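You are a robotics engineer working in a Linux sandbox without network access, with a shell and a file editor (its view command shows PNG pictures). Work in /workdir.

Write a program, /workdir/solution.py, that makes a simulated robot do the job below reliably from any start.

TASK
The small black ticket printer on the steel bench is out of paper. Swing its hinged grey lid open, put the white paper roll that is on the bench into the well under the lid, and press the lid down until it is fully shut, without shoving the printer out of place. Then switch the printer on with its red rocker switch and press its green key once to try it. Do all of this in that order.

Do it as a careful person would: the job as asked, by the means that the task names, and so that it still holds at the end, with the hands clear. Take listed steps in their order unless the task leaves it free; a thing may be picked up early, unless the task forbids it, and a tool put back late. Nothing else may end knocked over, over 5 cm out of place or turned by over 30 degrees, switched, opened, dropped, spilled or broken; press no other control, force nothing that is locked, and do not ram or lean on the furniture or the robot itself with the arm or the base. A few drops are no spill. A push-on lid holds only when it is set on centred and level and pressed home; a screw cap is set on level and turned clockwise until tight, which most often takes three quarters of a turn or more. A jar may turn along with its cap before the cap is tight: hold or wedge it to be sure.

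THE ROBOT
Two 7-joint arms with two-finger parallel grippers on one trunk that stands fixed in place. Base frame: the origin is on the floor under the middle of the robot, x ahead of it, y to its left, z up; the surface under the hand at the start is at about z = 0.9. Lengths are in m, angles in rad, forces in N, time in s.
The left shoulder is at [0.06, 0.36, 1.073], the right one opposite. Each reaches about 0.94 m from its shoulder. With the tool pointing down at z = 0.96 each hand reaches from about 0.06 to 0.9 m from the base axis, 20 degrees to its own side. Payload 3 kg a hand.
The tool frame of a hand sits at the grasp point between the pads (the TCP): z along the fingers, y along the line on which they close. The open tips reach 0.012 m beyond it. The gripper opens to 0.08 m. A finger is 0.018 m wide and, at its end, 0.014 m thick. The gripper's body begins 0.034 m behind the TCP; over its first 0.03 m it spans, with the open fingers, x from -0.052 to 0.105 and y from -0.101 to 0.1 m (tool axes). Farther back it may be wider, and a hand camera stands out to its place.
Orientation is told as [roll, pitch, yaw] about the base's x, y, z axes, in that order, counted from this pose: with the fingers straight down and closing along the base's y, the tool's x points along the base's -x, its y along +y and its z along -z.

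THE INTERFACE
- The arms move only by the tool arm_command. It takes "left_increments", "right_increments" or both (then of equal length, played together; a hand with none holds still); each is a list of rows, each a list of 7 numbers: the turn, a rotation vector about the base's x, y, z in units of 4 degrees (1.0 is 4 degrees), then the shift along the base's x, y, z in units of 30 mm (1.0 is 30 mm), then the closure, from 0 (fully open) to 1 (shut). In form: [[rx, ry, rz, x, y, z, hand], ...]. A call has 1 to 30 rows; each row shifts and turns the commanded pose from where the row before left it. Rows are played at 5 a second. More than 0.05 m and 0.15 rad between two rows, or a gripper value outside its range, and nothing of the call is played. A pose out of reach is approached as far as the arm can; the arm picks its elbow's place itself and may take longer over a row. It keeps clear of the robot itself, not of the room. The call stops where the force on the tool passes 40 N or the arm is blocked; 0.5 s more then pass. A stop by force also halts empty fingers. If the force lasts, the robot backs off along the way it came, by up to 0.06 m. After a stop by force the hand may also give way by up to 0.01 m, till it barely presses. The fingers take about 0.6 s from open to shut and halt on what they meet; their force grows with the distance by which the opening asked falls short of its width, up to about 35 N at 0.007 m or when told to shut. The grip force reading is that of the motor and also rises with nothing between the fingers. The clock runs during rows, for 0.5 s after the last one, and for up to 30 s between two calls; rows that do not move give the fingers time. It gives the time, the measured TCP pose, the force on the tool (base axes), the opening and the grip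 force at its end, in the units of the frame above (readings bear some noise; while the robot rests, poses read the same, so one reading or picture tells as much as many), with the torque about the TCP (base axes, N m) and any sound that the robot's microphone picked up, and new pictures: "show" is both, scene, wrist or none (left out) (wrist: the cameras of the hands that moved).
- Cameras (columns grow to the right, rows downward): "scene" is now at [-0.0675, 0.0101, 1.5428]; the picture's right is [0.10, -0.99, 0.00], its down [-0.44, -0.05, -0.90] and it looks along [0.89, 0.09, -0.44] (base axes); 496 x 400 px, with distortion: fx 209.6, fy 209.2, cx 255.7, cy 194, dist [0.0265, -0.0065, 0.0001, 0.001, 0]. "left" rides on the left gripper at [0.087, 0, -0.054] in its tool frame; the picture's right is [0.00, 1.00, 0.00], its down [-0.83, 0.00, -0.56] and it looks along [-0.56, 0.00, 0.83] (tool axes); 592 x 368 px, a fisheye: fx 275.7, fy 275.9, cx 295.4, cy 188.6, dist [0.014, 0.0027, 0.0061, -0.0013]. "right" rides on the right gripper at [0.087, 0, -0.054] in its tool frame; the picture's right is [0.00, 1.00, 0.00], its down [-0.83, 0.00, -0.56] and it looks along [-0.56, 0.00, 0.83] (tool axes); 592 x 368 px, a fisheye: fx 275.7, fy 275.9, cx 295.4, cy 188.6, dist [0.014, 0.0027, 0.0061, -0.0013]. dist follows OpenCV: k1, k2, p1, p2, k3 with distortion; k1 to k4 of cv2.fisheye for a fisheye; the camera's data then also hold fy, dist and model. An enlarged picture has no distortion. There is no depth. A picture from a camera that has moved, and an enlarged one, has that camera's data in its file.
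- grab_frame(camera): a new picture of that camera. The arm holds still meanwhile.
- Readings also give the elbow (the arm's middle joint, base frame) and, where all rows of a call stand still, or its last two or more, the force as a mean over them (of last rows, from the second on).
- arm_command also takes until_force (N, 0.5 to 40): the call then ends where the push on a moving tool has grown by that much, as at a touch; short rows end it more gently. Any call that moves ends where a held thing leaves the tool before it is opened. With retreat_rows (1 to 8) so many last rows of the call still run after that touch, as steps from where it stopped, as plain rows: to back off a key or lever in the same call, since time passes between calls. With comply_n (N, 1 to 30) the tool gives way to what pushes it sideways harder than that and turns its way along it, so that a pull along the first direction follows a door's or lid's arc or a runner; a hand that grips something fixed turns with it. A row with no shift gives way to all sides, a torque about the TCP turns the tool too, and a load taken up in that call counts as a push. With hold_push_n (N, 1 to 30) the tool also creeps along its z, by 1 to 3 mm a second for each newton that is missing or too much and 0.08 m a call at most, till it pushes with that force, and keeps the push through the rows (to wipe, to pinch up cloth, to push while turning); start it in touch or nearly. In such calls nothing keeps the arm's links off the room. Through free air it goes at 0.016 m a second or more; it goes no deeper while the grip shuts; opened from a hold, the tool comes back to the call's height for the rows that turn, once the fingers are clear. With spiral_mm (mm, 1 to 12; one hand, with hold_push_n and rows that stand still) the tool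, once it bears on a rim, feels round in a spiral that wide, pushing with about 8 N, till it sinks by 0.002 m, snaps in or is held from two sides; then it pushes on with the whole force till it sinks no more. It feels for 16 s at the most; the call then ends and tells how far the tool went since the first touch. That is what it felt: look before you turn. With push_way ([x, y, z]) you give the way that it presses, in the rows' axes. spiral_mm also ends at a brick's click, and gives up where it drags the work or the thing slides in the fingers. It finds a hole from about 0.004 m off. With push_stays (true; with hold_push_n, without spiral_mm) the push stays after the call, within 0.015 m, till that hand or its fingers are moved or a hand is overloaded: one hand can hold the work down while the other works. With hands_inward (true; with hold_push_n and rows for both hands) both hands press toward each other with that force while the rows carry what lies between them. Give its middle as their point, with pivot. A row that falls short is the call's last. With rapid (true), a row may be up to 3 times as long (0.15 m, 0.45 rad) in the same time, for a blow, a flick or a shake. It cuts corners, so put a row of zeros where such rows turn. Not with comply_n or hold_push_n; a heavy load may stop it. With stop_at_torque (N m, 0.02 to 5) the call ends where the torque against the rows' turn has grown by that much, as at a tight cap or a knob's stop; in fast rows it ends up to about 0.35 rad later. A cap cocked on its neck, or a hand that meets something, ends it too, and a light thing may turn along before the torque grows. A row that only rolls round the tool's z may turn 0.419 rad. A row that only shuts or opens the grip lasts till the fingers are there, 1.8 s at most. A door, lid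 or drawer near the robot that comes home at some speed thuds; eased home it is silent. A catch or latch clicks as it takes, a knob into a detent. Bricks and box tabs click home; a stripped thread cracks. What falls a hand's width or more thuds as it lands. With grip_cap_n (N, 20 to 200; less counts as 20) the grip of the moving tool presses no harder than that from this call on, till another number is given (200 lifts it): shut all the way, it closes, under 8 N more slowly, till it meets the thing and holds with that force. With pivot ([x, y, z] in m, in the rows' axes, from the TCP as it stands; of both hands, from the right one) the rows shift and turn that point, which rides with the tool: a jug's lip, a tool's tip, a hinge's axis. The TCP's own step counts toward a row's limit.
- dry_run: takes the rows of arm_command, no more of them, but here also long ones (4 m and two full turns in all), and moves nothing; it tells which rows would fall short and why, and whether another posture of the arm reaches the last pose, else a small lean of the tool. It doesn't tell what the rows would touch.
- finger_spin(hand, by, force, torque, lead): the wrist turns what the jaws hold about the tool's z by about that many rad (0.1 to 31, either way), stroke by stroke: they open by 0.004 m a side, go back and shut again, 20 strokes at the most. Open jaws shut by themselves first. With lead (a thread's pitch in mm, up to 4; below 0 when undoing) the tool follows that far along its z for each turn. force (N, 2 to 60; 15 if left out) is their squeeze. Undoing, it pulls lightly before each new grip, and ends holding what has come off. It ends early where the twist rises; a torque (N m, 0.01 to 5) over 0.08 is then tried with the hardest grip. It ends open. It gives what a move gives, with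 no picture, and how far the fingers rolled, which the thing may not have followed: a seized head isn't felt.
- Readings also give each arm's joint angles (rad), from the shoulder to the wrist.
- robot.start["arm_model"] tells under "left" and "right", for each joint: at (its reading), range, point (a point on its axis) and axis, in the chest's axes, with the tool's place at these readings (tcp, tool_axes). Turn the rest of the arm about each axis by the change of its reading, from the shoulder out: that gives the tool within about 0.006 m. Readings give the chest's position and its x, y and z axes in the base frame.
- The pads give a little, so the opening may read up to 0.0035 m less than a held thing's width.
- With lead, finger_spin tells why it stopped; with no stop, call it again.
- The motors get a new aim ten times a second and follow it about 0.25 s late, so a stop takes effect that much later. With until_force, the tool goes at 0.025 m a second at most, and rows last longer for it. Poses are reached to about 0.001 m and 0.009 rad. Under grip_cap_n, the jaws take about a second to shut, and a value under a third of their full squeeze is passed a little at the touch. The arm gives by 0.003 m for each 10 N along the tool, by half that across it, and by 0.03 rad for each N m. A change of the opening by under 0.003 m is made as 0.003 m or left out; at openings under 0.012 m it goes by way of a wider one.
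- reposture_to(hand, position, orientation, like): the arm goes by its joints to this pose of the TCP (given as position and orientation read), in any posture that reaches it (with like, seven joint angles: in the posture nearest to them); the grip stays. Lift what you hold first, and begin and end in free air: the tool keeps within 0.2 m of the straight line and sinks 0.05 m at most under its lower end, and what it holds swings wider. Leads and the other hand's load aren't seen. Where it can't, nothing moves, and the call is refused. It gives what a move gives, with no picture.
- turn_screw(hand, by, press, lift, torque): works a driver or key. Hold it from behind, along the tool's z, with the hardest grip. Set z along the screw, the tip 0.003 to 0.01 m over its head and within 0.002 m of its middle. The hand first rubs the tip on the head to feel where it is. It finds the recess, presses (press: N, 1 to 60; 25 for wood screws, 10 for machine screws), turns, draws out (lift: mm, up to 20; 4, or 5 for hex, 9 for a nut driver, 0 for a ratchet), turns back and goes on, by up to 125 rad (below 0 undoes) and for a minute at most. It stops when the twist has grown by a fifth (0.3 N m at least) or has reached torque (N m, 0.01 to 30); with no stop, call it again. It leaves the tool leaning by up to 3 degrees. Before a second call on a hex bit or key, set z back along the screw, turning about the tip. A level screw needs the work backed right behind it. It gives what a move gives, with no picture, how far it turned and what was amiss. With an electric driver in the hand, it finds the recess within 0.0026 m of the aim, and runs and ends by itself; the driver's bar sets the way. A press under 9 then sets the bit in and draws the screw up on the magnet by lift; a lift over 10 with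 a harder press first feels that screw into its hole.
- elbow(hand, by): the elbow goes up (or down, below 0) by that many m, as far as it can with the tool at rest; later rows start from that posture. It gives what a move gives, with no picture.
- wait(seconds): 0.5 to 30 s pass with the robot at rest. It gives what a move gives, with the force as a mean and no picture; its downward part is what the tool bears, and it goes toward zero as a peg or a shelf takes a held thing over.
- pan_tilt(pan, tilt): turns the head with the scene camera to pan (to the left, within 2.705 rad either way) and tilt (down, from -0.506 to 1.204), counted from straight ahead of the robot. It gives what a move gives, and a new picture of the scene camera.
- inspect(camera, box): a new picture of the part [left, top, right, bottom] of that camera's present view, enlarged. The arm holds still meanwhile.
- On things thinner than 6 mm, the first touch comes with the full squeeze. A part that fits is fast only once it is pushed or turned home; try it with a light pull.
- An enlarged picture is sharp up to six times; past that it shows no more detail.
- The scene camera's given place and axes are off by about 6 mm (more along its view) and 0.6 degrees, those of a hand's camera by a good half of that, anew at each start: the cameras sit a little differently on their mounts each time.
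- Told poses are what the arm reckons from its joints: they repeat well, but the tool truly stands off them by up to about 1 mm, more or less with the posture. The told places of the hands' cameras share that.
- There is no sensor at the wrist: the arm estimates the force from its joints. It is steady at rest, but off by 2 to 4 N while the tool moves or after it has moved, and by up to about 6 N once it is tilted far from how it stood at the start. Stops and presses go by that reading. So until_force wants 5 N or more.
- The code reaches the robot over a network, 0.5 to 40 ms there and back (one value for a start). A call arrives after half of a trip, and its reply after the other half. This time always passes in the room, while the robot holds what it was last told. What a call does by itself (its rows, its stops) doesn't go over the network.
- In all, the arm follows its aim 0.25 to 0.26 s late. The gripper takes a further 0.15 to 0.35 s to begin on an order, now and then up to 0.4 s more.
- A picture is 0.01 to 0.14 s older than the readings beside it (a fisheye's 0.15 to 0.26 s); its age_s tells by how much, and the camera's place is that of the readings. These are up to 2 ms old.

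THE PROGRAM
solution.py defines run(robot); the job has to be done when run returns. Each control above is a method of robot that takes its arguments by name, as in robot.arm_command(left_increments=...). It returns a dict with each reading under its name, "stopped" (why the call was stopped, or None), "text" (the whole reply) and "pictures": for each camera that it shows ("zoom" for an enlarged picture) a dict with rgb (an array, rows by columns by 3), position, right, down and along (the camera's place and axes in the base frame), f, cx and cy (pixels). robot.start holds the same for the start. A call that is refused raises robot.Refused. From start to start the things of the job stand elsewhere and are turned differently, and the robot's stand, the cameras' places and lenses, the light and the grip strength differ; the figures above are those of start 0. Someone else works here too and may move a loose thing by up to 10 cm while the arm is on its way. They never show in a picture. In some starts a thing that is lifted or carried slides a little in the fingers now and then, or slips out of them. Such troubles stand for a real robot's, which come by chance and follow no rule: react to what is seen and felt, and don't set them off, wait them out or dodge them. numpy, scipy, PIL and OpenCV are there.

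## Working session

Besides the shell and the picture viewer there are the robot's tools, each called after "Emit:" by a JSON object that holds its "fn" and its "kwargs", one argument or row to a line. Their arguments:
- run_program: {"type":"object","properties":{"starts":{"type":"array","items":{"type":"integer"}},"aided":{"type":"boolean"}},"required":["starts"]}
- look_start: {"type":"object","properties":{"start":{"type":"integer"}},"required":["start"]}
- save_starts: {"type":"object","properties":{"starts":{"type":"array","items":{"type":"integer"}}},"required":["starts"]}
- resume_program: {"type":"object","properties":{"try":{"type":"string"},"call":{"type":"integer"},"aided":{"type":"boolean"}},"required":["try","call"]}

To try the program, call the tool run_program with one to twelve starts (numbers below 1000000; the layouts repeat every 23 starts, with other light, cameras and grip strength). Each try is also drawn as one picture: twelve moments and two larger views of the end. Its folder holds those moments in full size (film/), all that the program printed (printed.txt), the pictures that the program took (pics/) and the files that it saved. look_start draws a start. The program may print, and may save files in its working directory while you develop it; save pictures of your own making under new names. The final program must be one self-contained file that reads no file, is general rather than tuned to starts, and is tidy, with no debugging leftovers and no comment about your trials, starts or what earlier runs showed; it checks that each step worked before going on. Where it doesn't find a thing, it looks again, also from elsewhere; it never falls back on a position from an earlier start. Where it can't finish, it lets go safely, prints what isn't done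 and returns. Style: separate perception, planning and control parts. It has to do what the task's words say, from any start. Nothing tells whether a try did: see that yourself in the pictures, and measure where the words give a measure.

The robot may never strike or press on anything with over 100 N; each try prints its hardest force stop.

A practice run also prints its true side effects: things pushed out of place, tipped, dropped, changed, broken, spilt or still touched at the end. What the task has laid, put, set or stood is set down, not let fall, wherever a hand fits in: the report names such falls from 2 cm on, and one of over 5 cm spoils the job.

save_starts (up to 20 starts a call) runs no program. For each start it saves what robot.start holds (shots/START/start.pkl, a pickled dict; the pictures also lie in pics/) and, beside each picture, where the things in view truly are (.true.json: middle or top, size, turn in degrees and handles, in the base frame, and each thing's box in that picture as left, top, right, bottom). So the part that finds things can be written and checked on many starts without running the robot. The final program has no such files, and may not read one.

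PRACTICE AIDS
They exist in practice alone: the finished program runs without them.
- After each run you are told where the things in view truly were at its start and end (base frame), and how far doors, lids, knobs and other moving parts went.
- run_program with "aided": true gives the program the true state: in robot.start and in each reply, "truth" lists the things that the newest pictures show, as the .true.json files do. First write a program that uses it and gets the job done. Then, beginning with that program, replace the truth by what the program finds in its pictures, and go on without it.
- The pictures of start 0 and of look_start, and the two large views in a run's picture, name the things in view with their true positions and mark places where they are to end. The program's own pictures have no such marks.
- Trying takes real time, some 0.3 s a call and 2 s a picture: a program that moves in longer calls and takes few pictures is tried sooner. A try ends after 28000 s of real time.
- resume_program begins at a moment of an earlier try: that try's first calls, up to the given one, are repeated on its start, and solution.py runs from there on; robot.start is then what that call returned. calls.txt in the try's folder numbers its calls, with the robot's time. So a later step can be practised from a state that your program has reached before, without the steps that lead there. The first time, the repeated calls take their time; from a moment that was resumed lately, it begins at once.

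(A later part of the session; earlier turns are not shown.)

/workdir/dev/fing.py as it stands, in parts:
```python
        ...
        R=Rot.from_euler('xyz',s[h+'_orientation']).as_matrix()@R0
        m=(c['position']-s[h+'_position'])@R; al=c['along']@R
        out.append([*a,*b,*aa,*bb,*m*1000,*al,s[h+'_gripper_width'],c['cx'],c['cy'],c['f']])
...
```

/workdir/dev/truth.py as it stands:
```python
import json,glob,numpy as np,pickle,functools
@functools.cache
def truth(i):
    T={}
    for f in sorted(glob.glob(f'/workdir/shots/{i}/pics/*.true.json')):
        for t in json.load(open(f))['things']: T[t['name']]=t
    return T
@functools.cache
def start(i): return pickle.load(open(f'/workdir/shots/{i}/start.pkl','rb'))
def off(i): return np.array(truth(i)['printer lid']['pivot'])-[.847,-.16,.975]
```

```bash
cd /workdir; cat > src/a_head.py <<'E'
"""Load the paper roll into the ticket printer, switch the printer on and print one ticket.

Lengths are in m, angles in rad. The jaws are always kept level, so a pose of a hand is the
five numbers (x, y, z, pitch, yaw); at a negative pitch the fingers point away from the hand's
camera and the camera comes down.
"""

import itertools
from dataclasses import dataclass, replace

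import cv2
import numpy as np
from scipy import ndimage, optimize
from scipy.spatial.transform import Rotation

# ======================================================================================
# Geometry and dimensions
# ======================================================================================

DEG = np.pi / 180
UP = np.array([0.0, 0.0, 1.0])
TOOL_DOWN = np.diag([-1.0, 1.0, -1.0])


def unit(vectors):
    return vectors / np.maximum(np.linalg.norm(vectors, axis=-1, keepdims=True), 1e-9)


def wrap(angle, period=2 * np.pi):
    return (angle + period / 2) % period - period / 2


def about_y(angle):
    return Rotation.from_rotvec(np.multiply.outer(angle, [0.0, 1.0, 0.0])).as_matrix()


def about_z(angle):
    return Rotation.from_rotvec(np.multiply.outer(angle, UP)).as_matrix()


def tool_axes(poses):
    """The tool's axes, as columns, for one pose or a row of poses."""
    return about_z(poses[..., 4]) @ about_y(poses[..., 3]) @ TOOL_DOWN


def lattice(*values):
    """Every combination of the given values, one to a row."""
    return np.stack(np.meshgrid(*values, indexing="ij"), -1).reshape(-1, len(values))


BENCH_Z = 0.9
ROLL_RADIUS = 0.027
ROLL_LENGTH = 0.06

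# The printer's frame lies on the bench under its middle: x from the keys to the hinge, z up.
PRINTER_BODY = lattice((-0.098, 0.100), (-0.06, 0.06), (0.0, 0.074))
WELL_FLOOR = np.array([0.038, 0.0, 0.011])
WELL_HALF_WIDTH = 0.052
HINGE = np.array([0.100, 0.0, 0.075])
ROCKER = lattice((-0.076, -0.050), (0.027, 0.043), (0.070, 0.079))
KEY = lattice((-0.073, -0.053), (-0.042, -0.018), (0.070, 0.078))
DISPLAY = lattice(np.linspace(-0.1, -0.094, 3), np.linspace(-0.03, 0.03, 41), np.linspace(0.05, 0.06, 9))
TICKET = lattice(np.linspace(-0.135, -0.11, 9), np.linspace(-0.02, 0.02, 15), [0.025])

# The lid's frame lies on the hinge and turns with the lid.
LID = lattice((-0.122, -0.002), (-0.06, 0.06), (0.0, 0.008))
TAB = lattice((-0.127, -0.111), (-0.022, 0.022), (0.005, 0.021))
TAB_WIDTH = 0.044
LID_FULLY_OPEN = 100 * DEG

# The gripper, in its tool frame.
JAWS_OPEN = 0.08
PAD_SEAM = np.array([[0.009, 0.0094, 0.012], [0.009, 0.0094, -0.0039], [-0.009, 0.0094, -0.0039]])
FINGERTIP = lattice((-0.009, 0.009), (0.0, 0.014), (-0.006, 0.011))
FINGER_ROOT = lattice((-0.011, 0.011), (0.004, 0.026), (-0.026,))


def on_finger(points, opening, side):
    """Points given from a finger's pad outward, in the tool frame."""
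    return (points + [0.0, opening / 2, 0.0]) * [1.0, side, 1.0]


@dataclass(frozen=True)
class Printer:
    x: float
    y: float
    yaw: float
    lid: float = 0.0

    def at(self, points):
        """From the printer's frame to the base frame."""
        return np.asarray(points) @ about_z(self.yaw).T + [self.x, self.y, BENCH_Z]

    def local(self, points):
        return (points - [self.x, self.y, BENCH_Z]) @ about_z(self.yaw)

    def on_lid(self, points, angle):
        """From the frame of the lid, opened by an angle, to the base frame."""
        return self.at(HINGE + np.asarray(points) @ about_y(angle).T)


@dataclass(frozen=True)
class Roll:
    x: float
    y: float
    heading: float = 0.0
    lying: bool = False
    floor: float = BENCH_Z

    @property
    def centre(self):
        return np.array([self.x, self.y, self.floor + (ROLL_RADIUS if self.lying else ROLL_LENGTH / 2)])

    def rims(self, count=24):
        """Points round both ends."""
        turn = np.linspace(0, 2 * np.pi, count, endpoint=False)
        ring = ROLL_RADIUS * np.stack([np.cos(turn), np.sin(turn), 0 * turn], -1)
        points = np.vstack([ring - UP * ROLL_LENGTH / 2, ring + UP * ROLL_LENGTH / 2])
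        if self.lying:
            points = points @ (about_z(self.heading) @ about_y(np.pi / 2)).T
        return points + self.centre


E
cat > src/b_see.py <<'E'
# ======================================================================================
# Perception
# ======================================================================================

FISHEYE_LIMIT = 62 * DEG
PALM_LIMIT = 31 * DEG
EDGE_STEP = {"dark": 30.0, "white": 20.0, "red": 20.0, "green": 15.0, "teal": 6.0}


class View:
    """A picture with its camera. `mount` corrects the camera's told place and axes."""

    def __init__(self, picture, mount=np.zeros(6)):
        told = np.array([picture["right"], picture["down"], picture["along"]], float)
        self.position = np.asarray(picture["position"]) + mount[:3] @ told
        self.axes = Rotation.from_rotvec(mount[3:]).as_matrix() @ told
        self.fisheye = picture.get("model") == "fisheye"
        self.focal = np.array([picture["f"], picture.get("fy", picture["f"])])
        self.middle = np.array([picture["cx"], picture["cy"]])
        self.dist = np.asarray(picture.get("dist", np.zeros(5)), float)
        self.rgb = cv2.GaussianBlur(picture["rgb"].astype(np.float32), (0, 0), 0.8)
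        red, green, blue = np.moveaxis(self.rgb, -1, 0)
        self.channels = {
            "dark": -self.rgb.mean(-1),
            "white": self.rgb.min(-1),
            "red": red - np.maximum(green, blue),
            "green": green - np.maximum(red, blue),
            "teal": (green + blue) / 2 - red,
        }
        self.clear = np.ones(red.shape, np.uint8)
        if self.fisheye:
            rows, columns = np.indices(red.shape)
            across, down = np.moveaxis((np.dstack([columns, rows]) - self.middle) / self.focal, -1, 0)
            self.clear[(np.hypot(across, down) > FISHEYE_LIMIT) | (down > PALM_LIMIT)] = 0

    def project(self, points):
        x, y, z = np.moveaxis((points - self.position) @ self.axes.T, -1, 0)
        k = self.dist
        if self.fisheye:
            radius = np.maximum(np.hypot(x, y), 1e-9)
            angle = np.minimum(np.arctan2(radius, z), 1.5)
            scale = angle * np.polyval([k[3], k[2], k[1], k[0], 1.0], angle**2) / radius
            flat = np.stack([x * scale, y * scale], -1)
        else:
            x, y = (np.clip(v / np.maximum(z, 1e-6), -1.8, 1.8) for v in (x, y))
            square = x * x + y * y
            scale = np.polyval([k[4], k[1], k[0], 1.0], square)
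            flat = np.stack([x * scale + 2 * k[2] * x * y + k[3] * (square + 2 * x * x),
                             y * scale + 2 * k[3] * x * y + k[2] * (square + 2 * y * y)], -1)
        return flat * self.focal + self.middle

    def on_level(self, pixels, height):
        """Where the rays through some pixels meet a level plane."""
        lens = np.array([[self.focal[0], 0, self.middle[0]], [0, self.focal[1], self.middle[1]], [0, 0, 1]])
        straighten = cv2.fisheye.undistortPoints if self.fisheye else cv2.undistortPoints
        flat = straighten(np.reshape(pixels, (-1, 1, 2)).astype(float), lens, self.dist).reshape(-1, 2)
        rays = np.column_stack([flat, np.ones(len(flat))]) @ self.axes
        return self.position + rays * (height - self.position[2]) / np.minimum(rays[:, 2:], -1e-3)

    def cover(self, points, grow=0):
        """The mask of the pixels that a convex body takes up."""
        mask = np.zeros_like(self.clear)
        hull = cv2.convexHull(np.rint(self.project(points)).astype(np.int32))
        cv2.fillConvexPoly(mask, hull, 1)
        return cv2.dilate(mask, np.ones((2 * grow + 1,) * 2, np.uint8)) > 0

    def ignore_fingers(self, point, axes, opening):
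        for side in (-1, 1):
            finger = on_finger(np.vstack([FINGERTIP, FINGER_ROOT]), opening, side)
            self.clear[self.cover(point + finger @ axes.T, grow=3)] = 0


def sample(image, pixels, order=1):
    return ndimage.map_coordinates(image, [pixels[..., 1], pixels[..., 0]], order=order)


def subdivide(corners, steps):
    share = np.linspace(0, 1, steps, endpoint=False)[:, None]
    points = corners[..., :-1, None, :] * (1 - share) + corners[..., 1:, None, :] * share
    return np.concatenate([points.reshape(*corners.shape[:-2], -1, 3), corners[..., -1:, :]], -2)


def silhouette(view, bodies, sides=24, steps=2):
    """The closed outline, clockwise in the picture, of convex bodies given by their corners."""
    turn = np.linspace(0, 2 * np.pi, sides + 1)
    outermost = np.argmax(view.project(bodies) @ np.array([np.cos(turn), np.sin(turn)]), -2)
    return subdivide(np.take_along_axis(bodies, outermost[..., None], -2), steps)


def edge_support(view, channel, outline, gap=0.0, soft=1.0):
    """How well an outline parts high values inside from low ones outside (-1 to 1), and
    the share of it that is in sight. The picture is probed `gap` metres to either side."""
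    pixels = view.project(outline)
    middles = (pixels[..., 1:, :] + pixels[..., :-1, :]) / 2
    chords = np.diff(pixels, axis=-2)
    lengths = np.linalg.norm(chords, axis=-1)
    distance = np.linalg.norm(outline[..., 1:, :] - view.position, axis=-1, keepdims=True)
    inward = unit(chords[..., ::-1] * [-1, 1]) * np.maximum(gap * view.focal[0] / distance, 1.2)
    image = view.channels[channel]
    step = sample(image, middles + inward) - sample(image, middles - inward)
    seen = lengths * sample(view.clear, middles + inward, 0) * sample(view.clear, middles - inward, 0)
    total = np.maximum(lengths.sum(-1), 1e-9)
    return (seen * np.tanh(step / (soft * EDGE_STEP[channel]))).sum(-1) / total, seen.sum(-1) / total


def climb(score, start, scale, gaps):
    """Maximise score(values, gap), from coarse gaps to fine; `scale` is the first step."""
    values = np.array(start, float)
    for level, gap in enumerate(gaps):
        step = np.asarray(scale) / 2**level
        simplex = np.vstack([np.zeros(len(values)), np.eye(len(values))])
        found = optimize.minimize(lambda change: -score(values + change * step, gap), simplex[0], method="Nelder-Mead",
                                  options={"initial_simplex": simplex, "xatol": 0.05, "fatol": 1.0, "maxfev": 150})
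        values = values + found.x * step
    return values


def calibrate_mount(picture, point, axes, opening):
    """Correct a hand camera's told place by where it sees the seams of its own finger pads."""
    view = View(picture)
    view.clear[:] = 1
    seams = np.array([point + on_finger(subdivide(PAD_SEAM, 10)[1:-1], opening, side)[::side] @ axes.T for side in (-1, 1)])
    local = (seams - view.position) @ view.axes.T

    def score(shifts, twist, gap):
        moved = (local - shifts[..., None, None, :]) @ about_z(twist).T
        return edge_support(view, "dark", view.position + moved @ view.axes, gap, soft=4.0)[0].mean(-1)

    shifts = lattice(*[np.linspace(-0.01, 0.01, 17)] * 3)
    first = shifts[np.argmax(score(shifts, 0.0, 0.001))]
    *shift, twist = climb(lambda v, gap: score(v[:3], v[3], gap), [*first, 0.0], [0.001] * 3 + [0.01], (0.0007, 0.0))
    if score(np.array(shift), twist, 0.0007) < 0.25:
        return np.zeros(6)
    return np.array([*shift, 0.0, 0.0, twist])


def printer_support(views, printer, gap, soft=1.0):
    parts = (("red", printer.at(ROCKER), 3), ("green", printer.at(KEY), 3), ("teal", printer.on_lid(LID, printer.lid), 10))
    return np.mean([edge_support(view, channel, silhouette(view, body, steps=steps), gap, soft)[0]
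                    for view in views for channel, body, steps in parts])


def refine_printer(views, printer):
    def score(values, gap):
        return printer_support(views, Printer(*values, printer.lid), gap, soft=4.0)

    start = [printer.x, printer.y, printer.yaw]
    return Printer(*climb(score, start, [0.004, 0.004, 2 * DEG], (0.005, 0.002, 0.0)), printer.lid)


def colour_spots(view, channel, height):
    """Where the patches of a colour would be if they lay at a height."""
    mask = (view.channels[channel] > EDGE_STEP[channel]) & (view.clear > 0)
    _, _, stats, middles = cv2.connectedComponentsWithStats(mask.astype(np.uint8))
    middles = middles[1:][stats[1:, cv2.CC_STAT_AREA] >= 6]
    return view.on_level(middles, height) if len(middles) else []


def lid_angle(views, printer):
    angles = np.arange(0, LID_FULLY_OPEN + DEG, DEG)
    lids = np.array([printer.on_lid(LID, angle) for angle in angles])
    scores = sum(edge_support(view, "teal", silhouette(view, lids, steps=10), 0.002, soft=2.0)[0] for view in views)
    return angles[np.argmax(scores)]


def find_printer(views):
    """The printer, found by its red rocker and green key side by side, or None."""
    rocker, key = ROCKER.mean(0), KEY.mean(0)
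    guesses = []
    for view in views:
        spots = (colour_spots(view, channel, BENCH_Z + rocker[2]) for channel in ("red", "green"))
        for red, green in itertools.product(*spots):
            if abs(np.linalg.norm(red - green) - np.linalg.norm(rocker - key)) < 0.012:
                yaw = np.arctan2(*(red - green)[1::-1]) - np.pi / 2
                x, y, _ = (red + green) / 2 - about_z(yaw) @ (rocker + key) / 2
                guess = Printer(x, y, wrap(yaw))
                guesses.append(replace(guess, lid=lid_angle(views, guess)))
    if not guesses:
        return None
    printer = refine_printer(views, max(guesses, key=lambda guess: printer_support(views, guess, 0.006)))
    printer = replace(printer, lid=lid_angle(views, printer))
    return printer if max(printer_support([view], printer, 0.003) for view in views) > 0.45 else None


E
cat > dev/build.sh <<'E'
cd /workdir; cat src/[a-y]_*.py > dev/sol.py
E
bash dev/build.sh
cat > dev/t_printer.py <<'E'
import sys,time; sys.path.insert(0,'/workdir/dev')
from truth import *; from sol import *
np.set_printoptions(suppress=True,linewidth=200,precision=1)
def views(i,cal=True):
    s=start(i); V={}; M={}
    for h in('left','right'):
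        ax=Rotation.from_euler('xyz',s[h+'_orientation']).as_matrix()@TOOL_DOWN; p=np.array(s[h+'_position'])
        M[h]=calibrate_mount(s['pictures'][h],p,ax,s[h+'_gripper_width']) if cal else np.zeros(6)
        V[h]=View(s['pictures'][h],M[h]); V[h].ignore_fingers(p,ax,s[h+'_gripper_width'])
    V['scene']=View(s['pictures']['scene'])
    return V,M
if __name__=='__main__':
  E=[];MM=[]
  for i in range(43):
    t=time.time(); V,M=views(i); t1=time.time()-t; MM+=list(M.values())
    p=find_printer(list(V.values())); tr=np.array([.747,-.16])+off(i)[:2]
    if p is None: print(i,'none'); continue
    q=refine_printer([V['right']],p); V0,_=views(i,False); q0=refine_printer([V0['right']],p)
    e=[[(a.x-tr[0])*1e3,(a.y-tr[1])*1e3,a.yaw/DEG] for a in(p,q,q0)]; E.append(np.ravel(e))
    print(i,M['left']*1e3,M['right']*1e3,E[-1],p.lid/DEG,[round(printer_support([v],p,.003),2).item() for v in V.values()],round(t1,1),round(time.time()-t,1))
  print(np.mean(E,0),np.std(E,0)); print(np.mean(MM,0)*1e3,np.std(MM,0)*1e3)
E
python dev/t_printer.py
```

```text
0 [-0.8 -3.3 -4.1  0.   0.   1.7] [-0.9  0.  -0.3  0.   0.   7.6] [-2.5  2.2  0.4 -2.6  3.4  0.2 -1.5  3.9 -0.3] 3.0 [0.93, 0.94, 0.95] 0.3 0.8
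1 [1.3 4.7 6.3 0.  0.  0.3] [-1.7 -2.7  2.8  0.   0.   4.3] [-3.   1.1  0.3 -0.6  0.6 -0.2  3.7  4.1 -0.2] 1.0 [0.92, 0.91, 0.94] 0.3 0.8
2 [ 3.6 -3.7 -5.2  0.   0.   7.9] [ 2.5 -0.8 -4.2  0.   0.   3.9] [ 0.9 -0.2  0.3  5.5  0.4 -0.   6.7 -3.9 -0.2] 0.0 [0.87, 0.8, 0.82] 0.2 0.8
3 [-0.7 -2.2 -0.4  0.   0.   1. ] [ 2.4 -0.9 -0.1  0.   0.  -0.9] [-3.6  2.   0.2 -4.5  1.2 -0.  -3.6 -1.  -0. ] 0.0 [0.85, 0.87, 0.91] 0.2 0.7
4 [-3.  -4.1 -1.1  0.   0.   5.3] [ 3.3  3.5  3.1  0.   0.  -6.7] [ 0.7 -1.2 -0.4  0.1 -0.6 -0.4 -5.7 -3.4 -0.1] 2.0 [0.9, 0.85, 0.13] 0.2 0.8
5 [ 3.1 -5.9  7.1  0.   0.  -0.9] [ 0.7 -0.2 -3.4  0.   0.  -1. ] [-1.4 -0.5  0.  -1.7 -0.8 -0.4 -1.  -2.7 -0.2] 2.0 [0.91, 0.9, 0.14] 0.2 0.7
6 [ 0.5  0.7 -5.9  0.   0.  -0.8] [-3.2 -3.8 -8.9  0.   0.   4.5] [-0.6 -0.9  0.3 -1.8 -0.9 -0.2  3.   0.8 -0.3] 2.0 [0.88, 0.91, 0.58] 0.2 0.7
7 [ 0.7 -2.5 -5.7  0.   0.   0.4] [-3.   1.9 -2.9  0.   0.   1.2] [-2.1 -0.4 -0.1 -2.2  0.8 -0.3 -3.9  1.9 -0.2] 2.0 [0.91, 0.91, 0.29] 0.2 0.7
8 [ 1.  -1.7  7.5  0.   0.  -1.6] [-2.3  3.5 -6.1  0.   0.  -3.7] [-0.3  1.3  0.6  0.2  0.5 -0.1 -5.8  0.6  0.3] 1.0 [0.91, 0.92, 0.32] 0.2 0.8
9 [ 0.4  1.3 -1.   0.   0.   5.7] [ 1.5 -1.2 -3.   0.   0.  -1.2] [ 0.4 -2.1  0.5  1.7 -6.  -0.8  2.7 -8.4 -0.7] 2.0 [0.85, 0.87, 0.08] 0.2 0.7
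10 [ 0.1 -0.3  8.   0.   0.  -4.5] [ 1.8  0.3  2.8  0.   0.  -2.8] [ 0.4 -0.1  0.  -0.4 -0.8 -0.6 -0.6 -1.2 -0.4] 3.0 [0.85, 0.9, 0.7] 0.2 0.7
11 [-0.5 -0.2  2.3  0.   0.  -3.5] [ 1.  -0.6  0.1  0.   0.  -3.3] [-2.2 -2.   0.1 -0.2 -3.1 -0.4 -0.  -3.6 -0.2] 2.0 [0.87, 0.85, 0.67] 0.2 0.7
12 [ 2.6 -1.2 -2.2  0.   0.   2.1] [ 0.4 -0.3 -1.6  0.   0.   0.1] [ 0.1  1.6  0.7 -0.4  0.1 -0.2 -0.3 -0.9 -0.3] 1.0 [0.88, 0.85, 0.68] 0.2 0.7
13 [-2.2  2.   9.5  0.   0.   3.8] [-0.   0.2  1.6  0.   0.   2.5] [-0.   0.7  0.4  1.4 -1.4 -0.5  1.6 -0.5 -0.5] 0.0 [0.91, 0.9, 0.92] 0.2 0.7
14 [-2.3 -0.1 -1.3  0.   0.   3. ] [-2.1  4.  -1.3  0.   0.   4.6] [-1.3 -0.3  0.6 -4.7 -2.2  0.3 -8.3 -2.3 -0.3] 1.0 [0.94, 0.8, 0.48] 0.2 0.7
15 [-3.  -1.3  4.3  0.   0.  -1.5] [ 1.5  0.   3.3  0.   0.  -6. ] [ 1.1 -2.3  0.3 -0.3 -4.2 -0.5 -2.5 -4.7 -0.2] 0.0 [0.9, 0.86, 0.86] 0.2 0.8
16 [ 0.3 -3.8 -3.3  0.   0.   1.1] [3.  1.5 2.6 0.  0.  5.2] [-1.   0.3  0.1 -0.4 -0.1 -0.4 -1.3 -2.9 -0.7] 1.0 [0.88, 0.91, 0.89] 0.2 0.7
17 [-0.5  3.5 -4.1  0.   0.   2.3] [ 5.4  4.7 -0.8  0.   0.   3.9] [-1.6 -1.   0.6  0.1 -2.1 -0.6 -5.6 -8.6 -0.6] 2.0 [0.89, 0.9, 0.32] 0.2 0.7
18 [ 3.1 -1.1  4.8  0.   0.   5.7] [ 1.1 -1.   1.6  0.   0.  -2.4] [-1.6 -2.8  0.1 -2.2 -4.7 -0.1 -1.3 -4.5  0.1] 1.0 [0.83, 0.85, 0.94] 0.2 0.7
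19 [ 0.8 -1.4  8.   0.   0.  -4.8] [ 3.4  1.4 -4.6  0.   0.  -2.3] [ 0.9 -3.2  0.  -4.3 -2.6 -0.2 -7.4 -7.2  0. ] 0.0 [0.86, 0.83, 0.77] 0.2 0.8
20 [-0.7  2.5  0.6  0.   0.   3.4] [-2.2 -1.6 -1.5  0.   0.  15.8] [ 0.1 -2.   0.1 -2.5 -1.9 -0.1  2.2 -0.6 -1. ] 2.0 [0.88, 0.91, 0.65] 0.2 0.7
21 [ 2.  -3.3 -6.7  0.   0.   2.3] [ 1.7  2.  -4.9  0.   0.  -6.2] [ 1.5  2.8  0.5 -0.7  1.6  0.  -4.7 -4.   0.5] 1.0 [0.85, 0.85, 0.78] 0.2 0.7
22 [-4.1 -2.2  7.2  0.   0.   7.9] [-0.4 -0.8 -4.3  0.   0.  -0.2] [ 0.1 -1.5  0.4 -4.3 -4.9 -0.9 -2.9 -5.5 -0.6] 1.0 [0.95, 0.75, 0.62] 0.2 0.8
23 [ 0.3 -0.3 -0.4  0.   0.  -5.2] [ 2.7  2.8 -2.9  0.   0.  -7.3] [-3.2 -1.1 -0.2 -2.5 -2.  -0.7 -7.1 -6.4 -0.1] 1.0 [0.88, 0.91, 0.63] 0.2 0.7
24 [-2.4 -2.   1.9  0.   0.  -0.7] [-3.4  1.9  6.5  0.   0.  -6.1] [ 2.2 -4.2 -0.3  1.2 -3.4 -0.4 -2.8  2.2 -0.1] 1.0 [0.85, 0.92, 0.42] 0.2 0.7
25 [ 4.2 -0.7 -0.5  0.   0.   3. ] [-0.  -2.9 -3.6  0.   0.   2.4] [-0.5  1.   0.4 -0.8 -0.7 -0.1  3.5 -1.4 -0.2] 0.0 [0.85, 0.89, 0.14] 0.2 0.7
26 [ 2.8 -5.6  7.8  0.   0.  -4.5] [ 0.   2.5  1.8  0.   0.  -0.7] [ 0.3 -2.2 -0.2 -0.5 -2.4 -0.6 -3.6 -2.4 -0.6] 1.0 [0.9, 0.92, 0.85] 0.2 0.7
27 [ 4.  -0.7 -9.5  0.   0.   0.5] [-1.8  0.9  2.3  0.   0.  -4.1] [-1.  -2.6 -0.1  0.4 -2.2 -0.3 -1.4  0.1 -0.2] 1.0 [0.81, 0.93, 0.84] 0.2 0.7
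28 [-1.2  1.7  2.9  0.   0.  -0.7] [-3.3  5.9  4.6  0.   0.   0.8] [-2.4 -0.9 -0.  -1.1 -1.1 -0.3 -8.   2.3 -0.4] 2.0 [0.87, 0.9, 0.79] 0.2 0.7
29 [ 3.  -2.8 -1.2  0.   0.   1.1] [-2.1 -0.7 -4.5  0.   0.   7.4] [-1.5  3.2  0.1 -2.9  2.6 -0.  -1.5  3.3 -0.4] 2.0 [0.85, 0.92, 0.81] 0.2 0.7
30 [ 0.4 -0.8 -5.   0.   0.   0.6] [-0.9  1.7  3.4  0.   0.  -4.8] [ 1.2 -1.4 -0.3  0.8 -2.6 -0.5 -1.6 -0.4 -0.1] 1.0 [0.83, 0.91, 0.52] 0.2 0.7
31 [ 1.6 -1.9  1.2  0.   0.  -9.9] [ 0.2  0.9 -0.2  0.   0.  -0.5] [ 1.6  0.8  0.7  2.5  1.2  0.1  1.1  0.4 -0.1] 2.0 [0.66, 0.84, 0.91] 0.2 0.7
32 [-1.8  1.1 -5.2  0.   0.   3.1] [-3.4  0.4  2.5  0.   0.   1.9] [-0.4 -0.1  0.5  0.9 -0.6 -0.1  0.6  4.3 -0.3] 1.0 [0.89, 0.92, 0.88] 0.2 0.6
33 [ 0.2  1.   3.4  0.   0.  -1.2] [-0.3  3.  -1.9  0.   0.  -1.1] [-1.2 -0.6  0.1 -0.2  0.5 -0.4 -4.  -0.9 -0.3] 2.0 [0.92, 0.93, 0.93] 0.2 0.8
34 [ 4.2  1.9  3.6  0.   0.  -8.4] [ -1.7  -0.3 -12.3   0.    0.    1.4] [-0.9 -0.8  0.3 -0.4 -0.  -0.9 -0.3 -3.4 -0.5] 1.0 [0.78, 0.9, 0.73] 0.2 0.7
35 [ 1.4 -4.3  0.1  0.   0.   0. ] [ 0.2 -1.   3.7  0.   0.   0.9] [ 1.8  1.3  0.2  2.2  1.1 -0.2  2.9  3.  -0.3] 1.0 [0.93, 0.93, 0.76] 0.2 0.7
36 [ 2.2 -1.4  2.1  0.   0.  -0.1] [-3.7  0.2  0.4  0.   0.   4. ] [-3.8  3.6  0.5 -5.2  4.4  0.5 -4.2  8.3  0.2] 1.0 [0.94, 0.89, 0.88] 0.2 0.7
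37 [ 0.2 -0.7  5.   0.   0.  -2.4] [ 1.   7.4  4.2  0.   0.  -3.4] [ -2.7  -0.7   0.1  -1.4   1.5  -0.2 -11.3   0.    0.1] 2.0 [0.9, 0.84, 0.88] 0.2 0.7
38 [-0.6 -1.2  1.8  0.   0.   6.3] [-0.2  1.5 -5.5  0.   0.   9.7] [ 1.  -0.2 -0.8  0.2  2.2 -0.3  0.  -1.1 -1.3] 3.0 [0.8, 0.86, 0.88] 0.2 0.7
39 [ 1.5  1.8 -1.1  0.   0.  -0.9] [-2.8 -1.2 -0.6  0.   0.  -6.2] [-2.4 -0.1  0.2 -3.4 -1.7 -0.4 -3.8  0.6  0. ] 1.0 [0.79, 0.87, 0.88] 0.2 0.7
40 [-2.8 -3.2  0.6  0.   0.  -0.7] [ 2.6  3.  -5.4  0.   0.  -5.8] [-1.8 -4.5  0.4 -2.3 -3.3 -0.1 -7.7 -9.1  0.3] 0.0 [0.92, 0.85, 0.9] 0.2 0.7
41 [ 1.2 -3.  -2.4  0.   0.  -0.3] [ 3.4  0.6 -0.8  0.   0.   3. ] [-0.  -0.9 -0.1  0.2 -1.3 -0.6  0.2 -5.2 -0.8] 0.0 [0.84, 0.92, 0.38] 0.2 0.7
42 [-3.1  1.   0.7  0.   0.   3. ] [ 0.9  2.8 -0.3  0.   0.  -0.5] [-1.1 -3.9 -0.8 -2.4 -4.1 -0.2 -6.6 -5.8 -0.2] 11.0 [0.57, 0.87, 0.24] 0.2 0.7
[-0.7 -0.5  0.2 -0.9 -0.9 -0.3 -2.2 -1.5 -0.3] [1.5 1.9 0.3 2.1 2.2 0.3 3.8 3.8 0.3]
[ 0.2 -0.1 -0.1  0.   0.   0.3] [2.2 2.5 4.3 0.  0.  4.3]
```

```bash
cd /workdir; python - <<'E'
s=open('src/b_see.py').read()
s=s.replace("shifts = lattice(*[np.linspace(-0.01, 0.01, 17)] * 3)","shifts = lattice(np.linspace(-0.01, 0.01, 17), np.linspace(-0.01, 0.01, 17), np.linspace(-0.015, 0.015, 13))")
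open('src/b_see.py','w').write(s)
E
cat > src/c_roll.py <<'E'
def roll_support(view, rims, gap, soft=1.0, sides=24):
    return edge_support(view, "white", silhouette(view, rims, sides), gap, soft)


def paper_likeness(view, roll):
    """1 where the roll's place shows plain, untinted white; less for print or colour."""
    inner = roll.centre + 0.75 * (roll.rims() - roll.centre)
    colours = view.rgb[view.cover(inner) & (view.clear > 0)]
    if len(colours) < 8:
        return 0.0
    red, _, blue = np.median(colours, 0)
    return float(np.clip((blue / red - 0.7) / 0.12, 0, 1))


def refine_roll(views, roll):
    def score(values, gap):
        rims = Roll(*values, lying=roll.lying, floor=roll.floor).rims()
        return sum(roll_support(view, rims, gap, soft=3.0)[0] for view in views)

    free = 3 if roll.lying else 2
    values = climb(score, [roll.x, roll.y, roll.heading][:free], [0.005, 0.005, 15 * DEG][:free], (0.004, 0.002, 0.0))
    return Roll(*values, lying=roll.lying, floor=roll.floor)


def roll_score(views, roll):
    """How surely the roll is there (up to 1), by the two views that show it best."""
    scores = []
    for view in views:
        support, seen = roll_support(view, roll.rims(), 0.003)
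        scores.append(support / max(seen, 0.8) * paper_likeness(view, roll))
    return np.mean(sorted(scores)[-2:])


def roll_candidates(views, places, floor=BENCH_Z):
    attitudes = [Roll(0, 0, floor=floor)] + [Roll(0, 0, heading, True, floor) for heading in np.arange(6) * 30 * DEG]
    shifts = np.column_stack([places, np.zeros(len(places))])
    light = sum(sample(view.channels["white"] / np.median(view.channels["white"]), view.project(shifts + UP * (floor + 0.035))) > 1.0 for view in views)
    shifts = shifts[light >= min(2, len(views))]
    if not len(shifts):
        return []
    scores = np.array([sum(roll_support(view, roll.rims(12) + shifts[:, None], 0.005, 2.0, 12)[0] for view in views)
                       for roll in attitudes])
    found = []
    for _ in range(4):
        best = shifts[np.argmax(scores.max(0))]
        near = np.linalg.norm(shifts - best, axis=1) < 0.03
        for kinds in (slice(0, 1), slice(1, None)):
            local = np.where(near, scores[kinds], -np.inf)
            kind, place = np.unravel_index(np.argmax(local), local.shape)
            found.append(refine_roll(views, replace(attitudes[kinds][kind], x=shifts[place, 0], y=shifts[place, 1])))
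        scores[:, near] = -9
    return found


E
bash dev/build.sh
cat > dev/t_roll.py <<'E'
import sys,time; sys.path.insert(0,'/workdir/dev')
from t_printer import *
np.set_printoptions(precision=2)
for i in (map(int,sys.argv[1:]) if sys.argv[1:] else range(43)):
    V,M=views(i); V=list(V.values()); t=time.time()
    tr=np.array(truth(i)['ticket paper roll']['centre'])
    C=roll_candidates(V,lattice(np.arange(.25,1.03,.008),np.arange(-.45,.55,.008)))
    S=sorted([(roll_score(V,r),k) for k,r in enumerate(C)],reverse=True)
    r=C[S[0][1]]
    bad=[(s,C[k]) for s,k in S if np.linalg.norm(C[k].centre-tr)>.03]; oth=[s for s,k in S if np.linalg.norm(C[k].centre-tr)<.03 and C[k].lying]
    def tint(r):
        o=[]
        for v in V:
            m=v.cover(r.centre+.75*(r.rims()-r.centre))&(v.clear>0)
            if m.sum()>5: c=np.median(v.rgb[m],0); o.append(c[2]/c[0])
        return np.array(o)
    print(i,round(S[0][0],2),r.lying,((r.centre-tr)*1e3)[:2].round(1),np.array([roll_support(v,r.rims(),.003)[0] for v in V]),tint(r),'lying',np.round(oth[:1],2),'false',round(bad[0][0],2),(bad[0][1].centre-off(i))[:2],bad[0][1].lying,tint(bad[0][1]),round(time.time()-t,1))
E
python dev/t_roll.py
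```

```text
0 1.0 False [-3.   0.6] [1.   0.95 1.  ] [1.05 1.09 1.02] lying [0.86] false 0.7 [0.71 0.48] True [0.95 0.95 0.9 ] 1.0
1 1.0 False [-4.6  1. ] [1.   0.99 1.  ] [1.08 1.08 1.09] lying [0.97] false 0.73 [0.71 0.47] True [0.97 1.   0.92] 1.0
2 0.99 False [ 1.3 -1.2] [1.   0.92 0.98] [0.95 1.06 0.95] lying [0.96] false 0.61 [0.98 0.19] True [0.92 0.88 0.88] 1.0
3 0.99 False [-5.7  1.9] [0.99 0.92 0.99] [0.96 0.87 0.98] lying [0.81] false 0.56 [0.54 0.25] True [1.09 0.98 1.09] 0.8
4 0.96 False [ 1.2 -1.1] [1.   0.93 0.52] [0.96 1.05 1.06] lying [0.79] false 0.55 [0.75 0.48] True [0.82 0.59 0.88] 0.8
5 0.96 False [-1.1 -1. ] [1.   0.91 0.22] [0.97 0.99 1.02] lying [0.58] false 0.67 [0.81 0.1 ] True [1.16 0.98 1.01] 0.9
6 0.99 False [-2.   0.3] [1.   0.95 0.51] [0.98 0.97 0.96] lying [0.8] false 0.54 [0.55 0.24] True [1.06 1.09 1.06] 1.0
7 0.92 False [-4.4 -2.2] [0.98 0.7  0.2 ] [1.01 0.99 1.  ] lying [0.75] false 0.5 [0.98 0.22] True [0.34 0.83 0.99] 0.8
8 0.81 False [-1.8  1.5] [1.   0.45 0.63] [1.04 0.95 0.98] lying [0.76] false 0.65 [1.03 0.2 ] False [1.05 0.94] 1.0
9 0.97 False [ 1.  -2.2] [1.   0.95 0.08] [1.01 1.05 1.06] lying [0.69] false 0.6 [0.98 0.21] False [1.02 0.98 0.97] 1.0
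10 0.99 False [ 0.2 -0.2] [1.   0.99 0.83] [0.98 1.06 1.  ] lying [0.81] false 0.71 [0.98 0.2 ] True [0.98 1.04 0.94] 1.0
11 0.86 False [-4.7 -2.9] [0.99 0.15 0.73] [1.03 0.99] lying [0.81] false 0.54 [0.73 0.49] True [0.88 1.02 0.78] 0.9
12 0.96 False [1.3 2. ] [0.98 0.93 0.94] [0.99 0.94 0.94] lying [0.89] false 0.58 [0.55 0.25] True [1.02 1.02 0.95] 1.0
13 1.0 False [-0.1 -0.1] [1.   0.91 1.  ] [0.99 0.98 1.02] lying [0.76] false 0.63 [0.97 0.2 ] True [0.96 0.8  0.96] 0.8
14 0.96 False [-1.3  0.3] [1.   0.91 0.69] [1.07 0.99 1.02] lying [0.69] false 0.58 [0.98 0.2 ] True [1.04 0.85 0.96] 0.9
15 0.96 False [ 2.3 -1.9] [0.99 0.82 0.93] [0.88 0.88 0.89] lying [0.9] false 0.57 [0.55 0.25] True [0.9  0.98 0.93] 0.8
16 0.99 False [-1.4 -0.1] [1.   0.94 0.97] [1.02 1.07 1.07] lying [0.8] false 0.52 [0.72 0.49] True [0.89 0.96 0.69] 0.9
17 0.98 False [-1.4 -0.9] [1.   0.96 0.62] [0.97 0.96 0.95] lying [0.65] false 0.59 [0.55 0.25] True [1.01 0.98 0.97] 0.8
18 1.0 False [-1.5 -2.6] [1.   0.97 1.  ] [1.07 1.06 1.07] lying [0.96] false 0.64 [0.98 0.19] True [1.06 0.94 1.03] 1.0
19 0.97 False [ 3.4 -2. ] [0.99 0.27 0.96] [1.08 1.04 1.07] lying [0.96] false 0.67 [0.71 0.48] True [0.88 1.06 0.83] 0.8
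20 0.98 False [-0.5 -2.2] [1.   0.97 0.82] [1.04 1.04 1.03] lying [0.77] false 0.53 [0.71 0.48] True [0.95 1.04 0.66] 1.0
21 0.98 False [0.2 2. ] [1.   0.89 0.95] [1.05 1.02 1.06] lying [0.84] false 0.56 [0.74 0.47] True [0.96 0.71 0.88] 0.9
22 0.95 False [1.5 0.8] [1.   0.65 0.9 ] [1.06 0.95 1.02] lying [0.85] false 0.65 [0.71 0.48] True [0.87 0.8  0.77] 0.8
23 0.96 False [-2.8 -0.1] [1.   0.93 0.65] [1.07 0.98 1.02] lying [0.78] false 0.64 [0.97 0.2 ] True [1.02 0.82 0.95] 0.8
24 0.96 False [ 2.  -3.8] [1.   0.83 0.77] [1.   1.02 0.89] lying [0.87] false 0.5 [0.97 0.2 ] True [0.9  0.88 0.87] 1.1
25 0.96 False [-1.5  1.3] [1.   0.92 0.47] [0.97 0.98 1.  ] lying [0.7] false 0.67 [1.04 0.2 ] True [0.92 0.79 0.93] 0.9
26 0.99 False [ 0.4 -1.5] [1.   0.88 0.98] [1.01 1.07 1.  ] lying [0.89] false 0.59 [0.71 0.49] True [0.82 1.11 0.59] 1.0
27 0.99 False [-0.7 -3.1] [0.99 0.95 0.99] [1.12 1.1  1.09] lying [0.95] false 0.56 [0.97 0.2 ] True [1.08 0.98 1.  ] 0.9
28 0.98 False [-3.4 -1.8] [0.99 0.97 0.98] [0.99 1.03 1.02] lying [0.82] false 0.64 [0.97 0.19] True [0.89 0.99 0.99] 0.9
29 0.98 False [-2.8  3.6] [0.98 0.57 0.97] [1.28 1.12 1.11] lying [0.81] false 0.76 [0.93 0.45] True [0.93 0.96 0.83] 1.1
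30 0.8 True [5.  3.4] [0.77 0.   0.84] [1.   0.99] lying [0.8] false 0.69 [0.98 0.21] False [0.99 0.89 1.  ] 1.0
31 0.89 False [ 0.2 -4.3] [0.99 0.01 0.79] [1.13 0.91] lying [0.82] false 0.66 [0.99 0.19] False [1.07 0.93 0.88] 1.0
32 0.99 False [-1.4 -1.1] [1.   0.89 0.99] [1.06 1.19 1.07] lying [0.7] false 0.47 [0.96 0.21] True [0.47 1.04 1.02] 0.9
33 1.0 False [-1.4 -1.1] [1.   0.93 1.  ] [0.95 1.03 1.02] lying [0.81] false 0.5 [0.99 0.18] False [0.93 0.85 0.98] 0.9
34 0.97 False [-4.  -0.5] [0.94 0.67 0.96] [1.04 0.95 0.99] lying [0.9] false 0.58 [0.55 0.25] True [1.16 1.06 1.07] 1.0
35 0.96 False [2.5 0.9] [1.   0.92 0.8 ] [0.98 0.99 0.94] lying [0.86] false 0.49 [0.55 0.25] True [1.08 1.1  1.02] 0.8
36 0.99 False [-4.5  2.7] [1.   0.88 0.99] [1.01 0.96 0.99] lying [0.8] false 0.6 [0.97 0.29] False [0.92 0.7  0.94] 0.8
37 0.99 False [-3.  -0.3] [0.99 0.94 0.99] [1.04 1.11 1.06] lying [0.73] false 0.53 [0.98 0.19] False [1.06 0.97 1.05] 0.9
38 0.87 False [ 3.7 -3.7] [0.99 0.   0.75] [0.99 0.99] lying [0.85] false 0.56 [0.73 0.49] True [0.8  0.93 0.81] 0.9
39 0.99 False [-2.9 -0.1] [1.   0.91 0.98] [1.21 1.16 1.07] lying [0.83] false 0.65 [0.72 0.48] True [0.98 0.68 0.83] 0.9
40 0.97 False [-1.4 -4.1] [1.   0.92 0.94] [1.02 1.1  0.95] lying [0.88] false 0.66 [0.71 0.48] True [0.88 1.07 0.7 ] 0.9
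41 0.97 False [-0.2 -0.4] [1.   0.95 0.66] [1.03 0.96 1.05] lying [0.79] false 0.5 [0.72 0.48] True [0.82 0.73 0.76] 0.8
42 0.75 False [-5.4 -1.2] [0.99 0.1  0.51] [1.05 1.  ] lying [0.74] false 0.74 [0.95 0.13] False [1.05 0.99] 1.1
```

```bash
cd /workdir; python - <<'E'
s=open('src/c_roll.py').read()
s=s.replace('''    red, _, blue = np.median(colours, 0)
    return float(np.clip((blue / red - 0.7) / 0.12, 0, 1))
''','''    red, _, blue = np.median(colours, 0)
    white = colours.min(1)
    plain = np.mean(white > 0.5 * np.percentile(white, 90))
    return float(np.clip((blue / red - 0.7) / 0.12, 0, 1) * np.clip((plain - 0.55) / 0.3, 0, 1))
''')
s=s.replace('''        support, seen = roll_support(view, roll.rims(), 0.003)
        scores.append(support / max(seen, 0.8) * paper_likeness(view, roll))
    return np.mean(sorted(scores)[-2:])
''','''        support, seen = roll_support(view, roll.rims(), 0.002)
        scores.append(support / max(seen, 0.7) * paper_likeness(view, roll))
    best = sorted(scores)[-2:]
    return 0.7 * best[-1] + 0.3 * best[0]
''')
open('src/c_roll.py','w').write(s)
E
bash dev/build.sh; sed -i 's/np.arange(.25,1.03,.008)/np.arange(.25,.965+off(i)[0],.008)/' dev/t_roll.py; python dev/t_roll.py | cut -c1-170
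```

```text
0 1.0 False [-3.   0.6] [1.   0.95 1.  ] [1.05 1.09 1.02] lying [0.9] false 0.73 [0.71 0.48] True [0.95 0.95 0.9 ] 0.8
1 1.0 False [-4.6  1. ] [1.   0.99 1.  ] [1.08 1.08 1.09] lying [0.98] false 0.77 [0.71 0.47] True [0.97 1.   0.92] 0.8
2 0.99 False [ 1.3 -1.2] [1.   0.92 0.98] [0.95 1.06 0.95] lying [0.96] false 0.46 [0.55 0.24] True [1.09 1.18 1.04] 0.9
3 0.99 False [-5.7  1.9] [0.99 0.92 0.99] [0.96 0.87 0.98] lying [0.88] false 0.55 [0.54 0.25] True [1.09 0.98 1.09] 0.8
4 0.97 False [ 1.2 -1.1] [1.   0.93 0.52] [0.96 1.05 1.06] lying [0.87] false 0.53 [0.55 0.23] True [1.11 1.18 1.17] 0.7
5 0.95 False [-1.1 -1. ] [1.   0.91 0.22] [0.97 0.99 1.02] lying [0.56] false 0.75 [0.81 0.1 ] True [1.16 0.98 1.01] 0.7
6 0.99 False [-2.   0.3] [1.   0.95 0.51] [0.98 0.97 0.96] lying [0.86] false 0.57 [0.55 0.24] True [1.06 1.09 1.06] 0.9
7 0.93 False [-4.4 -2.2] [0.98 0.7  0.2 ] [1.01 0.98 1.  ] lying [0.71] false 0.55 [0.55 0.26] True [1.04 1.08 0.99] 0.7
8 0.88 False [-1.8  1.5] [1.   0.45 0.63] [1.04 0.95 0.98] lying [0.82] false 0.66 [0.71 0.48] True [0.85 0.98 0.46] 0.8
9 0.96 False [ 1.  -2.2] [1.   0.95 0.08] [1.01 1.05 1.06] lying [0.79] false 0.55 [0.55 0.26] True [1.21 1.17 1.11] 0.9
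10 0.99 False [ 0.2 -0.2] [1.   0.99 0.83] [0.98 1.06 1.  ] lying [0.87] false 0.55 [0.73 0.49] True [0.88 1.09 0.81] 0.9
11 0.9 False [-4.7 -2.9] [0.99 0.15 0.73] [1.03 0.99] lying [0.85] false 0.58 [0.72 0.5 ] False [0.89 1.02 0.72] 0.8
12 0.96 False [1.3 2. ] [0.98 0.93 0.94] [0.99 0.94 0.94] lying [0.9] false 0.62 [0.55 0.26] False [1.01 1.03 0.95] 0.8
13 1.0 False [-0.1 -0.1] [1.   0.91 1.  ] [0.99 0.98 1.02] lying [0.84] false 0.51 [0.55 0.23] True [1.15 1.1  1.13] 0.7
14 0.96 False [-1.3  0.3] [1.   0.91 0.69] [1.07 0.99 1.02] lying [0.72] false 0.49 [0.55 0.26] False [1.26 1.12 1.12] 0.8
15 0.97 False [ 2.3 -1.9] [0.99 0.82 0.93] [0.88 0.88 0.89] lying [0.93] false 0.6 [0.55 0.25] True [0.9  0.98 0.93] 0.7
16 0.99 False [-1.4 -0.1] [1.   0.94 0.97] [1.02 1.07 1.07] lying [0.81] false 0.49 [0.55 0.25] True [1.15 1.18 1.16] 0.8
17 0.98 False [-1.4 -0.9] [1.   0.96 0.62] [0.97 0.96 0.95] lying [0.67] false 0.58 [0.55 0.25] True [1.01 0.98 0.97] 0.8
18 1.0 False [-1.5 -2.6] [1.   0.97 1.  ] [1.07 1.06 1.07] lying [0.96] false 0.53 [0.7  0.42] True [0.82 1.01 0.85] 0.8
19 0.98 False [ 3.4 -2. ] [0.99 0.27 0.96] [1.08 1.04 1.07] lying [0.97] false 0.69 [0.71 0.48] True [0.88 1.06 0.83] 0.8
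20 0.99 False [-0.5 -2.2] [1.   0.97 0.82] [1.04 1.04 1.03] lying [0.81] false 0.5 [0.55 0.25] True [1.27 1.17 1.13] 0.8
21 0.98 False [0.2 2. ] [1.   0.89 0.95] [1.05 1.02 1.06] lying [0.9] false 0.52 [0.55 0.25] True [1.22 1.17 1.16] 0.8
22 0.97 False [1.5 0.8] [1.   0.65 0.9 ] [1.06 0.95 1.02] lying [0.87] false 0.57 [0.71 0.48] True [0.87 0.8  0.77] 0.8
23 0.96 False [-2.8 -0.1] [1.   0.93 0.65] [1.07 0.98 1.02] lying [0.85] false 0.58 [0.71 0.49] True [0.87 0.82 0.8 ] 0.7
24 0.98 False [ 2.  -3.8] [1.   0.83 0.77] [1.   1.02 0.89] lying [0.89] false 0.52 [0.55 0.24] True [1.14 1.14 0.97] 0.9
25 0.97 False [-1.5  1.3] [1.   0.92 0.47] [0.97 0.98 1.  ] lying [0.76] false 0.38 [0.55 0.25] False [1.09 1.09 1.1 ] 0.8
26 0.99 False [ 0.4 -1.5] [1.   0.88 0.98] [1.01 1.07 1.  ] lying [0.92] false 0.5 [0.7  0.46] False [0.84 1.09 0.65] 0.8
27 0.98 False [-0.7 -3.1] [0.99 0.95 0.99] [1.12 1.1  1.09] lying [0.96] false 0.56 [0.55 0.24] True [1.32 1.25 1.19] 0.8
28 0.98 False [-3.4 -1.8] [0.99 0.97 0.98] [0.99 1.03 1.02] lying [0.88] false 0.54 [0.97 0.19] True [0.92 0.99 0.98] 0.9
29 0.97 False [-2.8  3.6] [0.98 0.57 0.97] [1.28 1.12 1.11] lying [0.9] false 0.85 [0.93 0.45] True [0.93 0.96 0.83] 0.9
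30 0.87 False [2.5 1. ] [0.98 0.   0.61] [1.   0.99] lying [0.81] false 0.49 [0.71 0.49] True [0.82 1.04 0.85] 0.8
31 0.92 False [ 0.2 -4.3] [0.99 0.01 0.79] [1.13 0.91] lying [0.84] false 0.6 [0.73 0.49] True [0.91 1.03 0.74] 0.9
32 0.99 False [-1.4 -1.1] [1.   0.89 0.99] [1.06 1.19 1.07] lying [0.77] false 0.2 [0.91 0.43] False [0.8  0.79 0.73] 0.7
33 1.0 False [-1.4 -1.1] [1.   0.93 1.  ] [0.95 1.03 1.02] lying [0.87] false 0.37 [0.72 0.5 ] True [0.75 0.87 0.68] 0.7
34 0.97 False [-4.3 -0.7] [0.94 0.66 0.95] [1.04 0.96 0.99] lying [0.93] false 0.59 [0.55 0.25] True [1.16 1.06 1.07] 0.7
35 0.97 False [2.5 0.9] [1.   0.92 0.8 ] [0.98 0.99 0.94] lying [0.91] false 0.5 [0.55 0.25] True [1.08 1.1  1.02] 0.7
36 0.99 False [-4.5  2.7] [1.   0.88 0.99] [1.01 0.96 0.99] lying [0.86] false 0.55 [0.73 0.47] True [0.91 0.56 0.81] 0.6
37 0.99 False [-3.  -0.3] [0.99 0.94 0.99] [1.04 1.11 1.06] lying [0.81] false 0.36 [ 0.61 -0.08] True [1.64 1.37 1.05] 0.7
38 0.92 False [ 3.7 -3.7] [0.99 0.   0.75] [0.99 0.99] lying [0.88] false 0.5 [0.73 0.49] True [0.8  0.93 0.81] 0.7
39 0.99 False [-2.9 -0.1] [1.   0.91 0.98] [1.21 1.16 1.07] lying [0.87] false 0.55 [0.72 0.48] True [0.98 0.68 0.83] 0.7
40 0.97 False [-1.4 -4.1] [1.   0.92 0.94] [1.02 1.1  0.95] lying [0.89] false 0.55 [0.7  0.45] False [0.89 1.13 0.74] 0.7
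41 0.98 False [-0.2 -0.3] [1.   0.95 0.66] [1.03 0.96 1.05] lying [0.86] false 0.6 [0.74 0.05] True [1.   0.88 1.04] 0.7
42 0.82 False [32.4 -0.2] [0.56 0.   0.93] [1.05 0.99] lying [0.81] false 0.82 [0.95 0.13] False [1.05 0.99] 0.8
```

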